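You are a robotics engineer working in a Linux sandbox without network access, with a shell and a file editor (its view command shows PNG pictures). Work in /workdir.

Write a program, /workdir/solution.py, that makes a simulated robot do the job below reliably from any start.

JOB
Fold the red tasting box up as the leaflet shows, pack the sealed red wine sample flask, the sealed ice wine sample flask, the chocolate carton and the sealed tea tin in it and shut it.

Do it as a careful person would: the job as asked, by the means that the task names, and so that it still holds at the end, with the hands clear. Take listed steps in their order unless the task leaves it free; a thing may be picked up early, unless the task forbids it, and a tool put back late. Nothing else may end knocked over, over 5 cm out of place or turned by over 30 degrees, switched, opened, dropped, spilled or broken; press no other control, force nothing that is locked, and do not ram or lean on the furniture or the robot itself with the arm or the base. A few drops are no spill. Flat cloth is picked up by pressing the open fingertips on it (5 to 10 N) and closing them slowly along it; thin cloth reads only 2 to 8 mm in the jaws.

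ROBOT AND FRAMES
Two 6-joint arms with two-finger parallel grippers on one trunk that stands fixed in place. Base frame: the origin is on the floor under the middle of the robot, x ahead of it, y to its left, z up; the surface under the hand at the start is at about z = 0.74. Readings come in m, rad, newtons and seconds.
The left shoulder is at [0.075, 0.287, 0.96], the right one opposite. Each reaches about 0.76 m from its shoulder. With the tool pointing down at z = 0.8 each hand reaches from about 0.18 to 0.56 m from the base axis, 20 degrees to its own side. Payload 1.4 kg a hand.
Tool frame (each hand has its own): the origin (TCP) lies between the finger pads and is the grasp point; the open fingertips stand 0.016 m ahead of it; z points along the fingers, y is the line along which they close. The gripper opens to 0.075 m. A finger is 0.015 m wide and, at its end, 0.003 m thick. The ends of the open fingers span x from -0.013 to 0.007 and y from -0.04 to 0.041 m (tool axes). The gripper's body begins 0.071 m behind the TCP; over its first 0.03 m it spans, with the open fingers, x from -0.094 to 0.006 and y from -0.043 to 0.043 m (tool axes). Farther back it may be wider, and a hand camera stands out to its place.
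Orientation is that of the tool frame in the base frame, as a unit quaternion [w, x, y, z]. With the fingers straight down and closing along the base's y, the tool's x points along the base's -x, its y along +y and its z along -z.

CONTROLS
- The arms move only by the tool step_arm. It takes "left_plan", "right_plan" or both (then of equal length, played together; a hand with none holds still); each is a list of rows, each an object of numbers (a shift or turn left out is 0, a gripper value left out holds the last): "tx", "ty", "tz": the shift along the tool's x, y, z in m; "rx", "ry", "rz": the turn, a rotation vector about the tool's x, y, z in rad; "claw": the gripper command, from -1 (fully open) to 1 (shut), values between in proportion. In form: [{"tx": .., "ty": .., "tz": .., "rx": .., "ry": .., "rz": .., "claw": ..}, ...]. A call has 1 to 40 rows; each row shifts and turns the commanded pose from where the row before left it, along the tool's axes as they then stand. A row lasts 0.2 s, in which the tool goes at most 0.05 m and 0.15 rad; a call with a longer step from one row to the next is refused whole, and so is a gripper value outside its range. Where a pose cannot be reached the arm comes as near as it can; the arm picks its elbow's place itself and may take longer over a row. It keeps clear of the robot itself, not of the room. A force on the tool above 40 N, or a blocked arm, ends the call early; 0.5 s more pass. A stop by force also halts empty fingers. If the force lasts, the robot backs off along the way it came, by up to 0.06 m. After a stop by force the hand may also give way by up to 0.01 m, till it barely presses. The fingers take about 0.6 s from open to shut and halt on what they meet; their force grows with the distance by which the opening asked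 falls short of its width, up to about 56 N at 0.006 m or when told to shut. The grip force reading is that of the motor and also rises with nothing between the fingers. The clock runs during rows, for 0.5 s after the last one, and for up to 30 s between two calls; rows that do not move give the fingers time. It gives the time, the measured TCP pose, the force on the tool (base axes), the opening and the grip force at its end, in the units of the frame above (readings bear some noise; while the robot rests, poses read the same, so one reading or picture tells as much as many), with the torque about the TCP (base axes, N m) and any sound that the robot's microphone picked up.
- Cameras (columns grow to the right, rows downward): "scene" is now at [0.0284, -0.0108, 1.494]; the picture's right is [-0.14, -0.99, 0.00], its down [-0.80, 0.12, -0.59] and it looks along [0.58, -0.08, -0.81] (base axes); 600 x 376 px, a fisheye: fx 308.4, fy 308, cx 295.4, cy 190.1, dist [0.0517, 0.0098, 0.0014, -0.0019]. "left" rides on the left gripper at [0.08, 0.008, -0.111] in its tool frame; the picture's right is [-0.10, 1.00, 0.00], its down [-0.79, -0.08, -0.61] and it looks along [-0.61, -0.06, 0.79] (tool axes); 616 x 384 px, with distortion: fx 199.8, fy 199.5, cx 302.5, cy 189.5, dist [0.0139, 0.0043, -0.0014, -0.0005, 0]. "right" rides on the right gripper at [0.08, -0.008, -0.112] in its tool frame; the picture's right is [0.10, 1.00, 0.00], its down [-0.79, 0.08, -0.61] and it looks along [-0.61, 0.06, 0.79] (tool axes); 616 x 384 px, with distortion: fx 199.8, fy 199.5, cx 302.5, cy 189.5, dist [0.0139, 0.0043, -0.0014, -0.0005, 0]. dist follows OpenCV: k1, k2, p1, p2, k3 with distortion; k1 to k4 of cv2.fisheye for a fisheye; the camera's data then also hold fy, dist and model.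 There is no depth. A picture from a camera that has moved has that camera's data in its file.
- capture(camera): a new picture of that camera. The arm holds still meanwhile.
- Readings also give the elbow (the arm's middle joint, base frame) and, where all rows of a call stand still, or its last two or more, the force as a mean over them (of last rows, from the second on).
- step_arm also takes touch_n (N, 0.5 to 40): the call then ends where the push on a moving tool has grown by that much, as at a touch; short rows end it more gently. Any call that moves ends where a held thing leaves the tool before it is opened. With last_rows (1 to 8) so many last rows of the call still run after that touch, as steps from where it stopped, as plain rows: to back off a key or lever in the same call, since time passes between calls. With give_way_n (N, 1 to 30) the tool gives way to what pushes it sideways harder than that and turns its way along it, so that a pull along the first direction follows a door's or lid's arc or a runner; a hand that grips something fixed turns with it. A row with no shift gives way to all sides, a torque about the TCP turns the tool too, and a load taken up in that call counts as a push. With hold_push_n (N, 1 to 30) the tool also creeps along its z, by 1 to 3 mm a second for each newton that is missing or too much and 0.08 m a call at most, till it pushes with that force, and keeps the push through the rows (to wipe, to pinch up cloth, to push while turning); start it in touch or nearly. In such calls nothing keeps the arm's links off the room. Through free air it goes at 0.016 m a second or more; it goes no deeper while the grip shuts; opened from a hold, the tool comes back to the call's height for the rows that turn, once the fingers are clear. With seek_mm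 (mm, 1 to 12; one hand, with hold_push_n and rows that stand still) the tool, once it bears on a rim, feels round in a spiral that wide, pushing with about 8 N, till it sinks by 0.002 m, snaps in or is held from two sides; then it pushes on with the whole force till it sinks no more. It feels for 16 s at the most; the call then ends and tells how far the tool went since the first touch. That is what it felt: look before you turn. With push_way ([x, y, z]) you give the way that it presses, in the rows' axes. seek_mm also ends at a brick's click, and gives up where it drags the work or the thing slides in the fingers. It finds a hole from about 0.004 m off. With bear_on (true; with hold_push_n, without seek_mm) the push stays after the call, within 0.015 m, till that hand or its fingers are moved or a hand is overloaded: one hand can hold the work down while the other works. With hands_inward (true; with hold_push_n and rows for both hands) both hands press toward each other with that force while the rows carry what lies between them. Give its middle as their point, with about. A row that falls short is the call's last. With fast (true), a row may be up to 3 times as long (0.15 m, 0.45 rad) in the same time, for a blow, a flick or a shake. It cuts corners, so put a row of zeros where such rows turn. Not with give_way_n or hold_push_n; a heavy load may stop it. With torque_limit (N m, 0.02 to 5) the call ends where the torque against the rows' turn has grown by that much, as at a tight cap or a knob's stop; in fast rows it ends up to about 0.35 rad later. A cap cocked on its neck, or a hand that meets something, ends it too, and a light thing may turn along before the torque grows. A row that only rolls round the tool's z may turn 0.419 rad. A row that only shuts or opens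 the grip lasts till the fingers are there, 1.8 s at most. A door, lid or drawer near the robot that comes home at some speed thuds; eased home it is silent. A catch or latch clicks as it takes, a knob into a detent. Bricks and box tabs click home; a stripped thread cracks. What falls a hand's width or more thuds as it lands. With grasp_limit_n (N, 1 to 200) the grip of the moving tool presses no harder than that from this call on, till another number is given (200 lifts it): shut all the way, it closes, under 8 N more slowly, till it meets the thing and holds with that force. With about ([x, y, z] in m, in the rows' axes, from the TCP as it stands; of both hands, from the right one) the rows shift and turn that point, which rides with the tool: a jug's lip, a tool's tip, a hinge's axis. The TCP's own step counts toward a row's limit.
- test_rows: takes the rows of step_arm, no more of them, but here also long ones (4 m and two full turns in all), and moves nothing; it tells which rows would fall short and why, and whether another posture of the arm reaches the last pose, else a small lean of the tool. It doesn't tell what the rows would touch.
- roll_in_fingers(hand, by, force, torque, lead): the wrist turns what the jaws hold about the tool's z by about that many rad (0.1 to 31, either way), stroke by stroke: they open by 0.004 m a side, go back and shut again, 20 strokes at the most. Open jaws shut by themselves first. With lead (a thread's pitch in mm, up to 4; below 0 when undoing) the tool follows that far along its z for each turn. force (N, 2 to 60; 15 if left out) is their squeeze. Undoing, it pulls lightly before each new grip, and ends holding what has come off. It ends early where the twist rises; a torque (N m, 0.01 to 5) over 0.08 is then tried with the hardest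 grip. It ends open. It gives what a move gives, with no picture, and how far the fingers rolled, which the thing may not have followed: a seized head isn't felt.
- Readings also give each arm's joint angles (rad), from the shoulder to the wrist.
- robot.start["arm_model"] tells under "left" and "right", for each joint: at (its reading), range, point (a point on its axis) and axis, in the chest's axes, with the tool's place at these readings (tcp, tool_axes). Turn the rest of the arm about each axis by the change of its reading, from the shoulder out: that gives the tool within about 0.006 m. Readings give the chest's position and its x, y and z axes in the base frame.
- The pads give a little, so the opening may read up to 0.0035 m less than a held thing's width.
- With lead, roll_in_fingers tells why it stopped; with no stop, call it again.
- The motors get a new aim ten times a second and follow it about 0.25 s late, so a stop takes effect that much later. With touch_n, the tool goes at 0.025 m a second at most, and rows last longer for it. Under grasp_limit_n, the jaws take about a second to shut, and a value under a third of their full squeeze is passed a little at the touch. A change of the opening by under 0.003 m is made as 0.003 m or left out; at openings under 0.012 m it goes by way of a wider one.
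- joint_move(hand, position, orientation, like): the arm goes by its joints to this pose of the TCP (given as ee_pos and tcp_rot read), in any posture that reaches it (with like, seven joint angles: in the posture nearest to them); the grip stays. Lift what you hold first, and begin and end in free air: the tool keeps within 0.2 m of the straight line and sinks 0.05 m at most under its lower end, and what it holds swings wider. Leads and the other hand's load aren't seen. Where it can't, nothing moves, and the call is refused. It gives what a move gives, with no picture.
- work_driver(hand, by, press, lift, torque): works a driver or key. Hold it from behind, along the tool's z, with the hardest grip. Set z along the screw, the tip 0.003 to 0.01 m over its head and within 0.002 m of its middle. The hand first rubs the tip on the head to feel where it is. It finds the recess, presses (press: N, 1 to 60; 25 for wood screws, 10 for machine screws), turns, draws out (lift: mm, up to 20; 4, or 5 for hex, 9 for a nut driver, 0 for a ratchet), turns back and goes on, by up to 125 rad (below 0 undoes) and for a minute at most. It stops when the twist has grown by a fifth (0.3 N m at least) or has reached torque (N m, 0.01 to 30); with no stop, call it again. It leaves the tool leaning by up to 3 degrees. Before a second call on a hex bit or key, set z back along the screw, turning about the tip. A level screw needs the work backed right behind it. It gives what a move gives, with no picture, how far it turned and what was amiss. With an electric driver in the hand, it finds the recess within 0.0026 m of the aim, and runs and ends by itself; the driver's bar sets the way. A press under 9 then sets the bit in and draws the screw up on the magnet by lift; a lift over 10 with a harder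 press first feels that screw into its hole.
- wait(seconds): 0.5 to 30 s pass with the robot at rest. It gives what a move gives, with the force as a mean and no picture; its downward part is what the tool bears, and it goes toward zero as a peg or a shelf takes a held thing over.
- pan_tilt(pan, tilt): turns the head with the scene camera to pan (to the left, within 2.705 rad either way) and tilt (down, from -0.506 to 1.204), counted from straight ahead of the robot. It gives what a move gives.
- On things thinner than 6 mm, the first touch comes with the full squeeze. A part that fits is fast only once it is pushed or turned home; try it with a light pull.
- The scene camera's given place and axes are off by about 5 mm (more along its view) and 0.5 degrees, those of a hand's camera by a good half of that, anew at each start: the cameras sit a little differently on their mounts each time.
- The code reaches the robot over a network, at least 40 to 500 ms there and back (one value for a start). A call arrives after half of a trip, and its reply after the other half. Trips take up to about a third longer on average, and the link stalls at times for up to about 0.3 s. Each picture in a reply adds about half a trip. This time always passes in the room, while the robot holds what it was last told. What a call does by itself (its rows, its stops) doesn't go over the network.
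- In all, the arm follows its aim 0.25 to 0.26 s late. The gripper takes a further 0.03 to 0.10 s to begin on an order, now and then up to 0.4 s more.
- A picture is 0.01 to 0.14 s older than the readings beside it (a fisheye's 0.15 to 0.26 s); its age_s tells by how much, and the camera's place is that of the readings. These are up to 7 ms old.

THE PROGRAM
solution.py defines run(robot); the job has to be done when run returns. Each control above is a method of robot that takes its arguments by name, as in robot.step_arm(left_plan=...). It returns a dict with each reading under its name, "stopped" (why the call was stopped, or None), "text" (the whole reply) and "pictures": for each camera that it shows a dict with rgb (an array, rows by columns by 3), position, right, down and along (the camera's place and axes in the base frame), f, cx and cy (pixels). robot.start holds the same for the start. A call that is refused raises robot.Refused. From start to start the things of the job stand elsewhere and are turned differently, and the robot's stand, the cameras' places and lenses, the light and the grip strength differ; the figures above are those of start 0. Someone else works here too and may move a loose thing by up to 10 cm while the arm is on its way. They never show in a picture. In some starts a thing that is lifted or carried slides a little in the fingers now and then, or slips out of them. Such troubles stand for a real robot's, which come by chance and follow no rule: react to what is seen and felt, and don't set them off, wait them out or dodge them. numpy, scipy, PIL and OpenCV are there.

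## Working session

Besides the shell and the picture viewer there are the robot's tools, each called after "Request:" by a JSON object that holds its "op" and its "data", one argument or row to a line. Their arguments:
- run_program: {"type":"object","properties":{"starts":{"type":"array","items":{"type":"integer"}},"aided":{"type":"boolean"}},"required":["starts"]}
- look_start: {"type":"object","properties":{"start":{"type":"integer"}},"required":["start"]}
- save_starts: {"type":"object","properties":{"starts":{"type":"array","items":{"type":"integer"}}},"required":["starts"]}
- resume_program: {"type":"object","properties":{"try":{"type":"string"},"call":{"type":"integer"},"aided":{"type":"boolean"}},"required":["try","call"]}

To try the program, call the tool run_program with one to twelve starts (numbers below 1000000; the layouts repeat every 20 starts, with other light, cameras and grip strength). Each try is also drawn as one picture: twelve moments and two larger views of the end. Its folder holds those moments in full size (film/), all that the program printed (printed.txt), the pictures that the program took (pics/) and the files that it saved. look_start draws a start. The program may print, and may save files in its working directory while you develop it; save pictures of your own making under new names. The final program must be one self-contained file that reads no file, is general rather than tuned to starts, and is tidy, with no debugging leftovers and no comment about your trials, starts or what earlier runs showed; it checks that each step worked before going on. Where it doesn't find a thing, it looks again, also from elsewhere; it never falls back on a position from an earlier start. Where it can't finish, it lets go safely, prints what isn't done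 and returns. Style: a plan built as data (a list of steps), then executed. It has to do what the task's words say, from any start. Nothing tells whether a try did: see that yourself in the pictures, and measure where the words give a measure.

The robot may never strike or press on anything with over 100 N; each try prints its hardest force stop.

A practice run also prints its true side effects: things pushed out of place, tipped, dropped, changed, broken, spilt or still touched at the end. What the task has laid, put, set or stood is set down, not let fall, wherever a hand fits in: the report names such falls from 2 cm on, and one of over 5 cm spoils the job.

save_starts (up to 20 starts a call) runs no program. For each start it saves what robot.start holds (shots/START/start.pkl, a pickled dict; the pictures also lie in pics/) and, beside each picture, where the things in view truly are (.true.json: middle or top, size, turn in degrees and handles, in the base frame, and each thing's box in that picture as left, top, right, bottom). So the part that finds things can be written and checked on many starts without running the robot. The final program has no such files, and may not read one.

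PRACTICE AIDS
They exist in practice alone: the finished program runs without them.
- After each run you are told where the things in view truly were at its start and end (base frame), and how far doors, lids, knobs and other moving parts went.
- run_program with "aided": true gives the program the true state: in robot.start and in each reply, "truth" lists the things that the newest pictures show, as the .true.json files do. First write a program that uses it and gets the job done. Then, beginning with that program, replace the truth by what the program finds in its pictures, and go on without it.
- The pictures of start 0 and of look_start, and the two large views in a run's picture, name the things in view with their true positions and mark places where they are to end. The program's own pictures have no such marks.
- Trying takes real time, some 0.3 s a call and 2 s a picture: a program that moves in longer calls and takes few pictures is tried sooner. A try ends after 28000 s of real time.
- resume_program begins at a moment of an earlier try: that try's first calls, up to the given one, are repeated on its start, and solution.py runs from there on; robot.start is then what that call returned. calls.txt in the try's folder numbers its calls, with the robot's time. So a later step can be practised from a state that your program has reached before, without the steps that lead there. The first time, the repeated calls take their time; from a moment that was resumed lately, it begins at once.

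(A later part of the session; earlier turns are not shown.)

```bash
cd /workdir; ls; wc -l src/*.py; ls dev; cat src/h_lid.py
```

```text
dev
old
pics
runs
shots
solution.py
src
start0
view
   77 src/a_math.py
  119 src/b_arm.py
  118 src/c_box.py
  271 src/d_see.py
  124 src/d_things.py
  213 src/e_rig.py
  160 src/f_steps.py
  308 src/g_fold.py
  144 src/h_lid.py
  111 src/i_pack.py
   90 src/z_run.py
 1735 total
dry.py
dryall.sh
e10.py
e5.py
e6.py
e7.py
e8.py
e9.py
ed.py
final.py
harness.py
last.sh
lay.py
lib.py
lid.sh
mk.py
mont.py
pics.py
prim.py
sim2d.py
sum.sh
t.py
t10.py
t2.py
t3.py
t4.py
t5.py
t6.py
t7.py
t8.py
t9.py
tables.pkl
# ---------------------------------------------------------------- the lid

# How a flap of the lid is folded: where the left hand would pinch it, which ways the fingers may point along it, at
# which angles the back wall and the lid may be meanwhile, how far it is bent and for how many seconds.
Flap = namedtuple('Flap', 'spot ways lids angle seconds')
WING = Flap((196, 126, 0), (108, 116, 124, 132, 140), [(45, 42), (50, 47)], 152, 20)
TUCK = Flap((262, 45, 0), (130, 140, 150), [(45, 15), (45, 25)], 110, 8)


def lid_angles(rig):
    return rig.belief.angles['back wall'], rig.belief.angles['lid']


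def fold_lid_flap(rig, hand, name, flap):
    """Pinch a wing or the tuck, and turn it in as far as the wrist goes, with the lid where that is farthest."""
    s, other, start = SIGN[hand], OTHER[hand], rig.belief.angles[name]

    def grip(way, back, lid, angle, width=0, away=0, sink=0):
        places = placed({'back wall': back, 'lid': lid, name: angle})
        R, shift = places[name]
        return rig.pose(R @ mirrored(hand, flap.spot) + shift - sink * sin(angle - start) * places['lid'][0][:, 2],
                        R @ pinching(-s * way, -s), width, away * UP)

    def reaches(*stage):
        return rig.posture(hand, grip(*stage))[2] > 0

    def span(choice):
        way, bent = choice
        least = next((a for a in start + np.arange(0, 41, 5)
                      if reaches(way, *lid_angles(rig), a, 36, 35, 35) and reaches(way, *lid_angles(rig), a)), None)
        most = next((a for a in range(flap.angle, 80, -2) if reaches(way, *bent, a)), 0)
        return (0, 0) if least is None else (most, -least)

    way, bent = max(((way, bent) for way in flap.ways for bent in flap.lids), key=span)
    most, least = span((way, bent)) * vec(1, -1)
    if not most:
        raise OutOfReach(f'the {hand} hand cannot reach the {name}')
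    rig.say(name, way, bent, most, round(least))  # dev
    press = [rig.pose((-25, -96 * s, z), mirrored(other, down(0, 0, -60)), 0, force=-force * UP)
             for z, force in ((64, 0), (51, 0), (51, 8))]
    rig.travel({hand: grip(way, *lid_angles(rig), least, 36, 35, 35), other: press[0]}, 110)
    rig.go({other: press[1:]}, step=8)
    rig.check(hand)
    rig.settle(hand, within=2.5, tries=1)
    rig.go({hand: [grip(way, *lid_angles(rig), least, 36, 0, 35)]}, step=15)
    first, upright, sprung = vec(*lid_angles(rig), least), vec(*bent, max(80, least + 15)), 0.62 * most
    stages = [first, first, *np.linspace(first, upright, 6), *np.linspace(upright, (*bent, most), 8)[1:]]
    rig.go({hand: [grip(way, *stage) for stage in stages]}, step=15)
    rig.wait(flap.seconds)
    rig.go({hand: [grip(way, *bent, a) for a in np.linspace(most, sprung, 8)]}, step=15)
    free = (40, 20)
    if flap is TUCK:
        far = next((a for a in range(66, 20, -3) if reaches(way, 50, a, 45)), 20)
        rig.go({hand: [grip(way, *stage) for stage in np.linspace((*bent, sprung), (50, far, 45), 5)]}, step=15)
        rig.wait(3)
        free = (48, 0.55 * far)
    rig.go({hand: [grip(way, *free, sprung, *opening) for opening in [(0,)] + [(24,)] * 3 + [(24, 45)]]}, step=15)
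    for crease, angle in zip(('back wall', 'lid', name), (39, 20, 0.6 * most)):
        rig.belief.expect(crease, angle, 6)
    measure(rig, name)
    rig.tell(name)  # dev


def spread_sides(rig):
    """Push both sides out as far as the ears let them go, to make room for the wings."""
    def at(hand, v, z, push=0):
        return rig.pose(mirrored(hand, (-20, v, z)), mirrored(hand, down(20, 0, 3)), 0, force=push * SIGN[hand] * V)

    rig.travel({h: at(h, 91, 64) for h in HANDS})
    rig.check('left')
    stages = [(91, 40), (103, 40), (103, 40, 3), (103, 40, 3), (103, 40, 3), (103, 40), (91, 40), (91, 80)]
    rig.go({h: [at(h, *stage) for stage in stages] for h in HANDS}, step=10)


def shut_lid(rig, hand):
    """Straddle the lid's front crease and draw the lid over with the far finger. While the other hand backs the box,
    push the tuck in with the near finger and lower it behind the front wall. Then press the lid down."""
    s, other, creases = SIGN[hand], OTHER[hand], ('back wall', 'lid', 'tuck')
    R0 = mirrored(hand, down(-90, -28))
    ahead = np.sign(R0[0, 1]) * V

    def ray(angle):
        return vec(cos(angle), 0, sin(angle))

    def corner(back, lid):
        return vec(65, 10 * s, 1) + 52 * ray(back) + 121.2 * ray(back + lid)

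    def on_lid(back, lid, lean, off=0, lift=0):
        place = corner(back, lid) - 27 * ray(max(back + lid, 90 - lean)) + (off + 1) * U + lift * UP
        return rig.pose(place, turn(V, lean) @ R0, OPEN, ahead * OPEN / 2)

    def on_tuck(lid, tuck, lean, width, push):
        inward = ray(180 + lid + tuck)
        return rig.pose(corner(89, lid + 1) + 28 * ray(90 + lid + tuck) - inward, turn(V, lean) @ R0, width,
                        -ahead * width / 2, push * inward)

    def backing(u, z, force=0):
        R = turn(V, 20 - z / 5) @ mirrored(other, down(-100, -35))
        return rig.pose((u, (18 - 0.7 * z) * s, z), R, 0, force=-force * UP)

    def now():
        return [rig.belief.angles[crease] for crease in creases]

    def advance(path, cameras, *angles):
        rig.go({hand: path}, step=8)
        for crease, angle, spread in zip(creases, angles, (3, 8, 12)):
            rig.belief.expect(crease, angle, spread)
        rig.belief.loosen(4)
        seen = [rig.look(camera, 14) for camera in cameras]
        rig.tell('advance')  # dev
        if not any(seen) or sum(now()[:2]) < sum(angles[:2]) - 9:
            raise Failed('the lid is stuck')

    def tuck_clears_wall(push):
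        advance([on_tuck(58, 118, -16, OPEN, push)], [hand], 89, 60, 110)
        return (corner(*now()[:2]) + 45 * ray(sum(now())))[0] > -54

    lookout = rig.pose((-10, -200 * s, 130), mirrored(other, down(-75, -35)), OPEN)
    rig.travel({hand: on_lid(*now()[:2], -10, 18, 72), other: lookout}, 130)
    rig.check(hand)
    back, lid, tuck = now()
    rig.go({hand: [on_lid(back, lid, -10, 18)]}, step=20)
    rig.settle(hand, within=2.5, tries=1)
    stages = [(back, lid, -10), (max(back, 70), max(lid, 30), -5), (90, max(lid, 40), -5), (90, 54, -5)]
    advance([on_lid(*stage) for stage in stages], [other, hand], 90, 54, tuck)
    rig.go({other: [backing(130, 100), backing(110, 30), backing(78, 8)]}, step=20)
    rig.settle(*HANDS, within=2.5, tries=1)
    rig.go({other: [backing(69, 3), backing(69, 1, 8)]}, step=6)
    rig.check(hand)
    rig.go({hand: [on_tuck(54, tuck - 8, 0, 52, 0), on_tuck(55, tuck + 8, -3, 52, 0.6), on_tuck(56, 85, -10, 54, 1.6),
                   on_tuck(57, 100, -16, 62, 2.5)]}, step=5)
    if not any(tuck_clears_wall(push) for push in (3.5, 5, 6.5)):
        raise Failed('the tuck does not go in')
    rig.go({hand: [on_tuck(66, 114, -16, OPEN, 3.5), on_tuck(74, 107, -16, OPEN, 3)]}, step=6)
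    rig.go({hand: [on_lid(90, 76, -5), on_lid(90, 90, 5), on_lid(90, 90, 5)._replace(wrench=vec(0, 0, -2, 0, 0, 0))],
            other: [backing(70, 3), backing(110, 30)]}, step=8)
    rig.wait(15)
    rig.go({hand: [on_lid(90, 90, 5, 0, 40)], other: [backing(130, 100)]}, step=10)
    for crease in creases:
        rig.belief.expect(crease, 90, 4)
    measure(rig, 'lid')
    rig.tell('shut')  # dev
```

```bash
cd /workdir; cat dev/sim2d.py
```

```text
# planar model of lid shutting. path rows: near tip u,z, lean(toward robot +), width, Fu, Fz
import numpy as np
R=np.radians
def dot(a,b): return (a*np.conj(b)).real
def params(n,seed=0,stop=True,**o):
    r=np.random.default_rng(seed); u=lambda a,b:r.uniform(a,b,n)
    p=dict(k=u(1,3)*57.3,mu=u(.5,1.3),mt=u(.4,1.1),T0=u(50,68),L0=u(24,34),off=r.normal(0,2.5,n)+1j*r.normal(0,2.5,n),dl=r.normal(0,1.5,n),ku=u(.13,.25),kz=u(.3,.5),fb=u(1.2,2.5),gap=u(0,6) if stop else u(500,501),fj=u(0,.7))
    p.update({k:np.full(n,v) for k,v in o.items()}); return p
def simulate(path,p,steps=260,A0=(45,25)):
    path=np.asarray(path,float); n=len(p['k'])
    if path.ndim==2: path=np.repeat(path[:,:,None],n,2)
    q=np.array([np.full(n,R(A0[0])),R(p['L0']-4),R(p['T0'])]); q=np.cumsum(q,0); w=q*0
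    sets=np.array([np.full(n,R(52)),R(p['L0']),R(p['T0'])]); h=np.zeros(n,complex); hv=h*0; b=np.zeros(n); bv=b*0
    ln=np.array([52,121.2,45])[:,None]; m=45.; kc=6.; ts={}; out=[]; peak=np.zeros(n); last=None
    rows=[path[0]]*steps+[a+(c-a)*(i+1)/steps for a,c in zip(path,path[1:]) for i in range(steps)]
    for it,(nu,nz,lean,wd,fu,fz) in enumerate(rows):
        c=np.exp(1j*R(lean+p['dl'])); N=nu+1j*nz+p['off']+h; up=1j*c
        F=np.array([N-1.5*c+1.5*up,N-1.5*c+70*up,N+(wd+1.5)*c+1.5*up,N+(wd+1.5)*c+70*up]); FV=F-last if last is not None else F*0; last=F
        d=ln*np.exp(1j*q); P=65+.8j+b+np.cumsum(d,0); PV=bv+np.cumsum(1j*d*w,0)
        X=np.concatenate([P,F,[b-63+51j,b-63+0j]]); XV=np.concatenate([PV,FV,[bv+0j,bv+0j]])
        if it==0:
            C=np.array([(5,0,1,2.3,1),(5,1,2,2.3,1),(1,5,6,2.3,0),(3,1,2,2.3,1),(3,0,1,2.3,1),(2,3,4,2.3,0),(1,3,4,2.3,0),(2,7,8,3.6,2),(7,1,2,3.6,2),(3,7,8,4.3,1)])
            i,a,e=C[:,:3].astype(int).T; rad=C[:,3:4]; mu=np.array([p['mu'],p['mt'],np.full(n,.4)])[C[:,4].astype(int)]; ts=np.zeros((len(C),n)); E=np.eye(9)
        s=X[e]-X[a]; t=np.clip(dot(X[i]-X[a],s)/dot(s,s),0,1); g=X[i]-X[a]-t*s; dist=np.abs(g)+1e-9; nn=g/dist
        rv=XV[i]-XV[a]*(1-t)-XV[e]*t; fn=np.maximum(kc*(rad-dist)-6*dot(rv,nn),0)*(dist<rad)
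        ts=np.clip(ts-3*dot(rv,1j*nn),-mu*fn,mu*fn); f=(fn+1j*ts)*nn
        G=E[i].T@f-E[a].T@(f*(1-t))-E[e].T@(f*t); G[:3]+=np.array([-.1j,-.11j,-.02j])[:,None]
        th=np.diff(q,axis=0,prepend=0); sets=np.maximum(sets,.52*th); tau=p['k']*(th-sets)
        S=np.cumsum(G[2::-1],0)[::-1]; M=dot(S,1j*d)-tau; M[:2]+=tau[1:]
        A=np.degrees(q[1]); lo=np.interp(A,[100,115,133,140,150,157,180],[20,60,81,83,85,86,88]); sl=np.interp(A,[125,136,145,153,170],[1.1,.29,.2,.14,.09])
        ear=np.maximum(R(lo)-q[0],0)*kc*2700; M[0]+=ear-np.maximum(q[0]-R(90),0)*kc*2700; M[1]-=ear*sl+np.maximum(q[1]-R(183),0)*kc*14000
        w=.94*w+M/(m*ln**2); q=q+w
        fh=G[3:7].sum(0)+fu+1j*fz-p['ku']*h.real-1j*p['kz']*h.imag; hv=.92*hv+fh/m; hv*=np.maximum(1-p['fj']/m/(np.abs(hv)+1e-9),0); h=h+hv
        fb=S[0]+G[7:].sum(0); bv=.9*bv+(fb.real-2*np.maximum(b-p['gap'],0))/m; bv=np.sign(bv)*np.maximum(np.abs(bv)-(p['fb']-.4*np.minimum(fb.imag,0))/m,0); b=b+bv
        peak=np.maximum(peak,np.abs(fb))
        if (it+1)%steps==0: out.append(np.array([*np.degrees(th),P[2].real-b,P[2].imag,h.real,h.imag,b,fb.real]))
    return np.array(out),peak
def from_far(u,z,lean,w=75): return (u-w*np.cos(R(lean)),z-w*np.sin(R(lean)),lean,w,0,0)
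ray=lambda a:np.exp(1j*R(a)); corner=lambda B,L:65+1j+52*ray(B)+121.2*ray(B+L)
def on_lid(L,lean,r=27): f=corner(90,L)-r*ray(90+L)+1; return from_far(f.real,f.imag,lean)
def ol(B,L,lean,off=0): f=corner(B,L)-27*ray(max(B+L,90+lean))+1+off; return from_far(f.real,f.imag,lean)
DRAW=[ol(44,25,10,25),ol(44,25,10),ol(57,28,7),ol(70,30,5),ol(80,35,5),ol(90,40,5),ol(90,54,5)]
def report(out,peak):
    for o in out[len(DRAW):]: print(' '.join(f'{n}={np.median(x):.0f}[{np.percentile(x,5):.0f},{np.percentile(x,95):.0f}]' for n,x in zip('B L T eu ez hu hz box F'.split(),o)))
    print('ok',((out[-1][3]>-61)&(out[-1][4]<45)).mean(),'peak',np.percentile(peak,95).round(1))
if __name__=='__main__':
    def sq(L,T):
        f,n=corner(90,L)-27*ray(90+L),corner(90,L)+27*ray(90+L+T); g=f+ray(L); return from_far(g.real,g.imag,np.degrees(np.angle(f-n)),abs(f-n)+1.6)
    report(*simulate(DRAW+[on_lid(54,10),sq(58,62),sq(58,90),sq(58,118),sq(66,116),sq(73,112),on_lid(76,0),on_lid(90,-5)],params(200,stop=False,T0=62)))
    def ot(L,T,lean,w,f): i=ray(180+L+T); n=corner(89,L+1)+28*ray(90+L+T)-i; return (n.real,n.imag,lean,w,f*i.real,f*i.imag)
    report(*simulate(DRAW+[on_lid(54,5),ot(54,55,0,52,0),ot(55,71,3,52,.6),ot(56,85,10,54,1.6),ot(57,100,16,62,2.5),ot(58,118,16,75,3.5)],params(200,T0=62)))
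```

```bash
cd /workdir; cat src/a_math.py src/b_arm.py src/c_box.py
```

```text
"""Fold the red tasting box, pack the four samples in it and shut it.

Lengths are in mm, forces in N and angles in degrees, except for joint angles and rotation vectors (rad).
The box frame has its origin on the table under the middle of the box's floor, u toward the lid, v to the left.
"""
import re
from collections import namedtuple
from contextlib import suppress
from functools import partial

import cv2
import numpy as np
from scipy.spatial.distance import cdist
from scipy.spatial.transform import Rotation

HANDS = ('left', 'right')
SIGN = {'left': 1, 'right': -1}
OTHER = {'left': 'right', 'right': 'left'}
TABLE = 740.0
U, V, UP = np.eye(3)
MIRROR = np.diag([1.0, -1.0, 1.0])


class Failed(Exception):
    """A step that cannot be done."""


class OutOfReach(Failed):
    """A path that the arms cannot follow."""


def vec(*values):
    return np.array(values, float)


def norm(a):
    return float(np.linalg.norm(a))


def cos(degrees):
    return np.cos(np.radians(degrees))


def sin(degrees):
    return np.sin(np.radians(degrees))


def bearing(x, y):
    return np.degrees(np.arctan2(y, x))


def matrix(rotvec):
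    return cv2.Rodrigues(np.array(rotvec, float))[0]


def rotvec(R):
    return Rotation.from_matrix(R).as_rotvec()


def turn(axis, degrees):
    return matrix(np.radians(degrees) * np.asarray(axis))


def down(yaw=0, pitch=0, roll=0):
    """Tool axes. At zero the fingers point down, with the camera toward the robot; a negative pitch leans the
    hand toward its camera, a negative roll to the camera's left."""
    return turn(UP, yaw) @ turn(V, pitch) @ turn(U, roll) @ np.diag([-1.0, 1.0, -1.0])


def mirrored(hand, a):
    """A point or tool axes, given for the left hand, for this hand."""
    a = np.array(a, float)
    if hand == 'left':
        return a
    return MIRROR @ a @ MIRROR if a.ndim == 2 else MIRROR @ a


# ---------------------------------------------------------------- the arms

JOINTS = [0, 1, 3, 4, 5, 6]
TIP = 16.0
OPEN = 75.0
SHELF_X, SHELF_Z = 168, 865
STIFFNESS = 1000 * vec(75, 70, 75, 12, 11, 10)
# Spread of the errors of an arm: joint zeros, base shift and turn, sag, backlash, camera shift and turn.
ARM_SPREAD = np.repeat([0.02, 0.05, 6, 0.015, 0.003, 0.01, 0.005, 2, 0.004], [3, 3, 3, 3, 2, 2, 2, 3, 3])


def finger_balls():
    balls = []
    for back, radius in ((3, 2), (9, 2.5), (16, 3.2), (24, 4.4), (33, 6), (44, 9), (56, 12.5), (68, 14)):
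        width = 12.5 + 0.85 * back + 1.4 * max(0, back - 50)
        for x in np.linspace(6 - radius, 6 - width + radius, int(width / (1.6 * radius + 1)) + 1):
            balls.append((x, radius, -back, radius))
    return np.array(balls)


FINGER = finger_balls()
PALM = np.array([(x, y, -91, 14) for x in (-6, -31, -57, -82) for y in (-34, -11, 11, 34)]
                + [(-44, 0, -back, 30) for back in (120, 145, 170, 190)] + [(-82, 0, -115, 18)]
                + [(x, 0, -134, 7) for x in range(-10, 80, 12)] + [(88, 0, -135, 20)], float)


def clearance(one, other):
    """The gap between two arms, each given by its balls as they truly lie and as they are commanded."""
    return min((cdist(a[:, :3], b[:, :3]) - a[:, 3:] - b[:, 3]).min() for a, b in zip(one, other))


def shelf_clearance(balls):
    return (np.linalg.norm(np.maximum(balls[..., ::2] - [SHELF_X, SHELF_Z], 0), axis=-1) - balls[..., 3]).min()


class Arm:
    """Kinematics of one arm, up to the point between its fingertips."""

    def __init__(self, model, chest):
        self.zero = np.array(model['at'])[JOINTS]
        self.limits = np.array(model['range'])[JOINTS]
        self.points = 1000 * (np.array(model['point'])[JOINTS] + chest)
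        axes = np.array(model['axis'])[JOINTS]
        self.axes = axes / np.linalg.norm(axes, axis=1)[:, None]
        self.tool = Rotation.from_matrix(np.array(model['tool_axes']).T).as_matrix()
        self.tip = 1000 * (np.array(model['tcp']) + chest) + TIP * self.tool[:, 2]

    def pose(self, q):
        """The tip, the tool axes, and a point on and the direction of each joint's axis."""
        R, shift, points, axes = np.eye(3), np.zeros(3), [], []
        for point, axis, angle in zip(self.points, self.axes, q - self.zero):
            points.append(R @ point + shift)
            axes.append(R @ axis)
            step = matrix(axis * angle)
            shift = shift + R @ (point - step @ point)
            R = R @ step
        return R @ self.tip + shift, R @ self.tool, np.array(points), np.array(axes)

    def jacobian(self, q):
        tip, R, points, axes = self.pose(q)
        return tip, R, np.vstack([np.cross(axes, tip - points).T, axes.T])

    def pressing(self, q, wrench):
        """The command under which the soft joints, held at q, press with this force and torque."""
        return q + self.jacobian(q)[2].T @ wrench / STIFFNESS

    def solve(self, tip, R, q):
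        """The joint angles near q for this pose, and by how much they miss it."""
        for _ in range(40):
            at, axes, J = self.jacobian(q)
            miss = np.r_[tip - at, 200 * rotvec(R @ axes.T)]
            if norm(miss) < 0.02:
                break
            J[3:] *= 200
            step = J.T @ np.linalg.solve(J @ J.T + 10 * np.eye(6), miss)
            q = q + step * min(1, 0.4 / np.abs(step).max())
        return q, norm(miss)

    def posture(self, tip, R):
        """The joint angles for a pose with the elbow up and the wrist not flipped."""
        q = vec(0.6, 0.6, 1.7, 0.7, 1.57, 0)
        q[5] = np.radians(bearing(*(self.pose(q)[1].T @ R[:, 0])[:2])) * np.sign(self.axes[5] @ self.tool[:, 2])
        q = self.solve(tip, R, q)[0]
        q[5] = (q[5] + np.pi) % (2 * np.pi) - np.pi
        return q

    def room(self, q):
        """How far the joints are from their stops."""
        return min((q - self.limits[:, 0]).min(), (self.limits[:, 1] - q).min())

    def error_effects(self, q):
        """The pose as read, and the shift and turn at the tip that each error of ARM_SPREAD brings."""
        tip, R, points, axes = self.pose(q)
        J = np.vstack([np.cross(axes, tip - points).T, axes.T])
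        load = np.zeros(6)
        for mass, middle, last in ((1.4, points[1:3].mean(0), 1), (1.0, points[2:4].mean(0), 2),
                                   (0.8, points[4], 3), (0.7, points[5] + 40 * R[:, 2], 5)):
            load[:last + 1] -= 0.0098 * mass * np.cross(axes, middle - points)[:last + 1, 2]
        eye, nil = np.eye(3), np.zeros((3, 3))
        base = np.block([[eye, np.cross(eye, tip - points[0]).T], [nil, eye]])
        mount = np.block([[R, np.cross(R.T, R @ vec(-80, 0, 127)).T], [nil, R]])
        return tip, R, np.hstack([J, base, (J * load)[:, 1:5], (J * np.tanh(load / 0.05))[:, 3:5], mount])

    def balls(self, q, width):
        """Balls (x, y, z, radius) that fill the fingers, the hand and the arm."""
        tip, R, points, axes = self.pose(q)
        finger = FINGER + [0, width / 2, 0, 0]
        hand = np.vstack([finger, finger * [1, -1, 1, 1], PALM])
        hand[:, :3] = hand[:, :3] @ R.T + tip
        wrist = points[5] - 35.3 * R[:, 2]
        out = (points[4] - wrist) / norm(points[4] - wrist)
        elbow = points[2] + np.cross(points[3] - points[2], axes[2]) * 0.2
        links = [(wrist + out * d, 33) for d in (45, 75)] + [((wrist + points[3]) / 2 + out * 35, 30)]
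        links += [(points[3] + axes[3] * d, 36) for d in (-15, 15)] + [(points[2], 55)]
        links += [(elbow + (points[3] - elbow) * t, 34) for t in np.linspace(0.1, 0.9, 7)]
        links += [(points[1] + (points[2] - points[1]) * t, 40) for t in np.linspace(0, 0.8, 6)]
        return np.vstack([hand, [np.r_[middle, radius] for middle, radius in links]])


# ---------------------------------------------------------------- the box

CARD = 1.6
# A panel of the flat blank: what it hangs on, a point of its crease, the way out from the crease, its outline
# (which begins and ends at that crease) and those sides of the outline where further panels hang on it.
Panel = namedtuple('Panel', 'parent hinge out outline creases')


def blank():
    def both(half):
        return half + [(u, -v) for u, v in half[::-1]]

    panels = {
        'floor': (None, (0, 0), (1, 0), both([(-65, 106), (65, 106)]), (0, 1, 2)),
        'front wall': ('floor', (-65, 0), (-1, 0), both([(-65, 106), (-117, 106)]), (1,)),
        'wall top': ('front wall', (-117, 0), (-1, 0), both([(-117, 104), (-121, 104)]), (1,)),
        'inner wall': ('wall top', (-121, 0), (-1, 0), both([(-121, 103.6), (-171.5, 100.8), (-171.5, 76),
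                                                             (-173.5, 75), (-173.5, 41), (-171.5, 40)]), ()),
        'back wall': ('floor', (65, 0), (1, 0), both([(65, 106), (117, 106)]), (1,)),
        'lid': ('back wall', (117, 0), (1, 0), both([(117, 102), (238.2, 102)]), (0, 1, 2)),
        'tuck': ('lid', (238.2, 0), (1, 0), both([(238.2, 98.1), (283.2, 86)]), ())}
    for side, s in SIGN.items():
        for name, parent, hinge, out, outline, creases in (
                ('side', 'floor', (0, 106), (0, 1), [(-62.5, 106), (-62.5, 157.2), (62.5, 157.2), (62.5, 106)], (0, 2)),
                ('front ear', side + ' side', (-62.5, 130), (-1, 0),
                 [(-62.5, 157.2), (-102, 156.2), (-121.7, 146.3), (-121.7, 108), (-62.5, 108)], ()),
                ('back ear', side + ' side', (62.5, 130), (1, 0),
                 [(62.5, 157.2), (99.8, 156.1), (119.3, 146.1), (119.3, 108), (62.5, 108)], ()),
                ('wing', 'lid', (170, 102), (0, 1),
                 [(120.9, 102), (127.3, 118.2), (142.7, 132.1), (170.2, 147.1), (216.3, 147), (234.1, 102)], ())):
            panels[f'{side} {name}'] = (parent, vec(1, s) * hinge, vec(1, s) * out, vec(1, s) * outline, creases)
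    return {name: Panel(parent, vec(*hinge, 0), vec(*out, 0), np.pad(np.array(outline, float), ((0, 0), (0, 1))), creases)
            for name, (parent, hinge, out, outline, creases) in panels.items()}


PANELS = blank()
CREASES = list(PANELS)[1:]


def placed(angles):
    """For each panel, the turn and shift that take it from the flat blank to its place in the box frame."""
    places = {'floor': (np.eye(3), UP * CARD / 2)}
    for name in CREASES:
        panel = PANELS[name]
        R, shift = places[panel.parent]
        fold = turn(np.cross(panel.out, UP), angles.get(name, 0))
        places[name] = (R @ fold, shift + R @ (panel.hinge - fold @ panel.hinge))
    return places


def lineage(name):
    """The creases between a panel and the floor."""
    return [name] + lineage(PANELS[name].parent) if name in CREASES else []


def bounds(outline):
    """Outward normals and offsets of the sides of an outline's convex hull."""
    hull = cv2.convexHull(outline[:, :2].astype(np.float32))[:, 0].astype(float)
    along = np.roll(hull, -1, 0) - hull
    normals = np.c_[along[:, 1], -along[:, 0]] / np.linalg.norm(along, axis=1)[:, None]
    return normals, (hull * normals).sum(1)


BOUNDS = {name: bounds(panel.outline) for name, panel in PANELS.items()}


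def beyond(name, points):
    """How far points, given as on the flat blank, lie outside a panel's outline."""
    normals, offsets = BOUNDS[name]
    return (points[:, :2] @ normals.T - offsets).max(1)


def card_clearance(angles, balls):
    """The gap between the card and some balls."""
    gaps = []
    for name, (R, shift) in placed(angles).items():
        flat = (balls[:, :3] - shift) @ R
        gaps.append(np.hypot(np.maximum(beyond(name, flat), 0), flat[:, 2]) - balls[:, 3])
    return np.min(gaps)


def rim_samples(spacing=4):
    """Points along the panels' outlines: panel, place, outward direction and whether the card is cut there."""
    samples = []
    for index, panel in enumerate(PANELS.values()):
        ends = np.roll(panel.outline, -1, 0)
        sense = np.sign(np.cross(panel.outline, ends)[:, 2].sum())
        for side, (a, b) in enumerate(zip(panel.outline, ends)):
            count = int(norm(b - a) / spacing - 0.5)
            cut = side not in panel.creases and side < len(ends) - 1
            samples += [(index, a + (b - a) * (k + 1) / (count + 1), sense * np.cross(b - a, UP) / norm(b - a), cut)
                        for k in range(count)]
    return [np.array(column) for column in zip(*samples)]


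def face_samples(spacing=14):
    """Points spread over the panels: panel and place."""
    grid = np.mgrid[-175:290:spacing, -154:160:spacing, 0:1].reshape(3, -1).T.astype(float)
    inside = [grid[beyond(name, grid) < 0] for name in PANELS]
    return np.repeat(np.arange(len(inside)), [len(part) for part in inside]), np.vstack(inside)


RIM_PANEL, RIM, RIM_OUT, RIM_CUT = rim_samples()
FACE_PANEL, FACE = face_samples()
MOVED_BY = np.array([[crease in lineage(name) for crease in CREASES] for name in PANELS])


def first_hit(places, eye, targets):
    """Where rays from the eye first meet the card, in parts of the way to their targets (infinite if never)."""
    first = np.full(len(targets), np.inf)
    for name, (R, shift) in places.items():
        start, rays = (eye - shift) @ R, (targets - eye) @ R
        part = -start[2] / np.where(np.abs(rays[:, 2]) < 1e-9, 1e-9, rays[:, 2])
        hit = (part > 0) & (beyond(name, start + part[:, None] * rays) < 0.5)
        first = np.where(hit, np.minimum(first, part), first)
    return first
```

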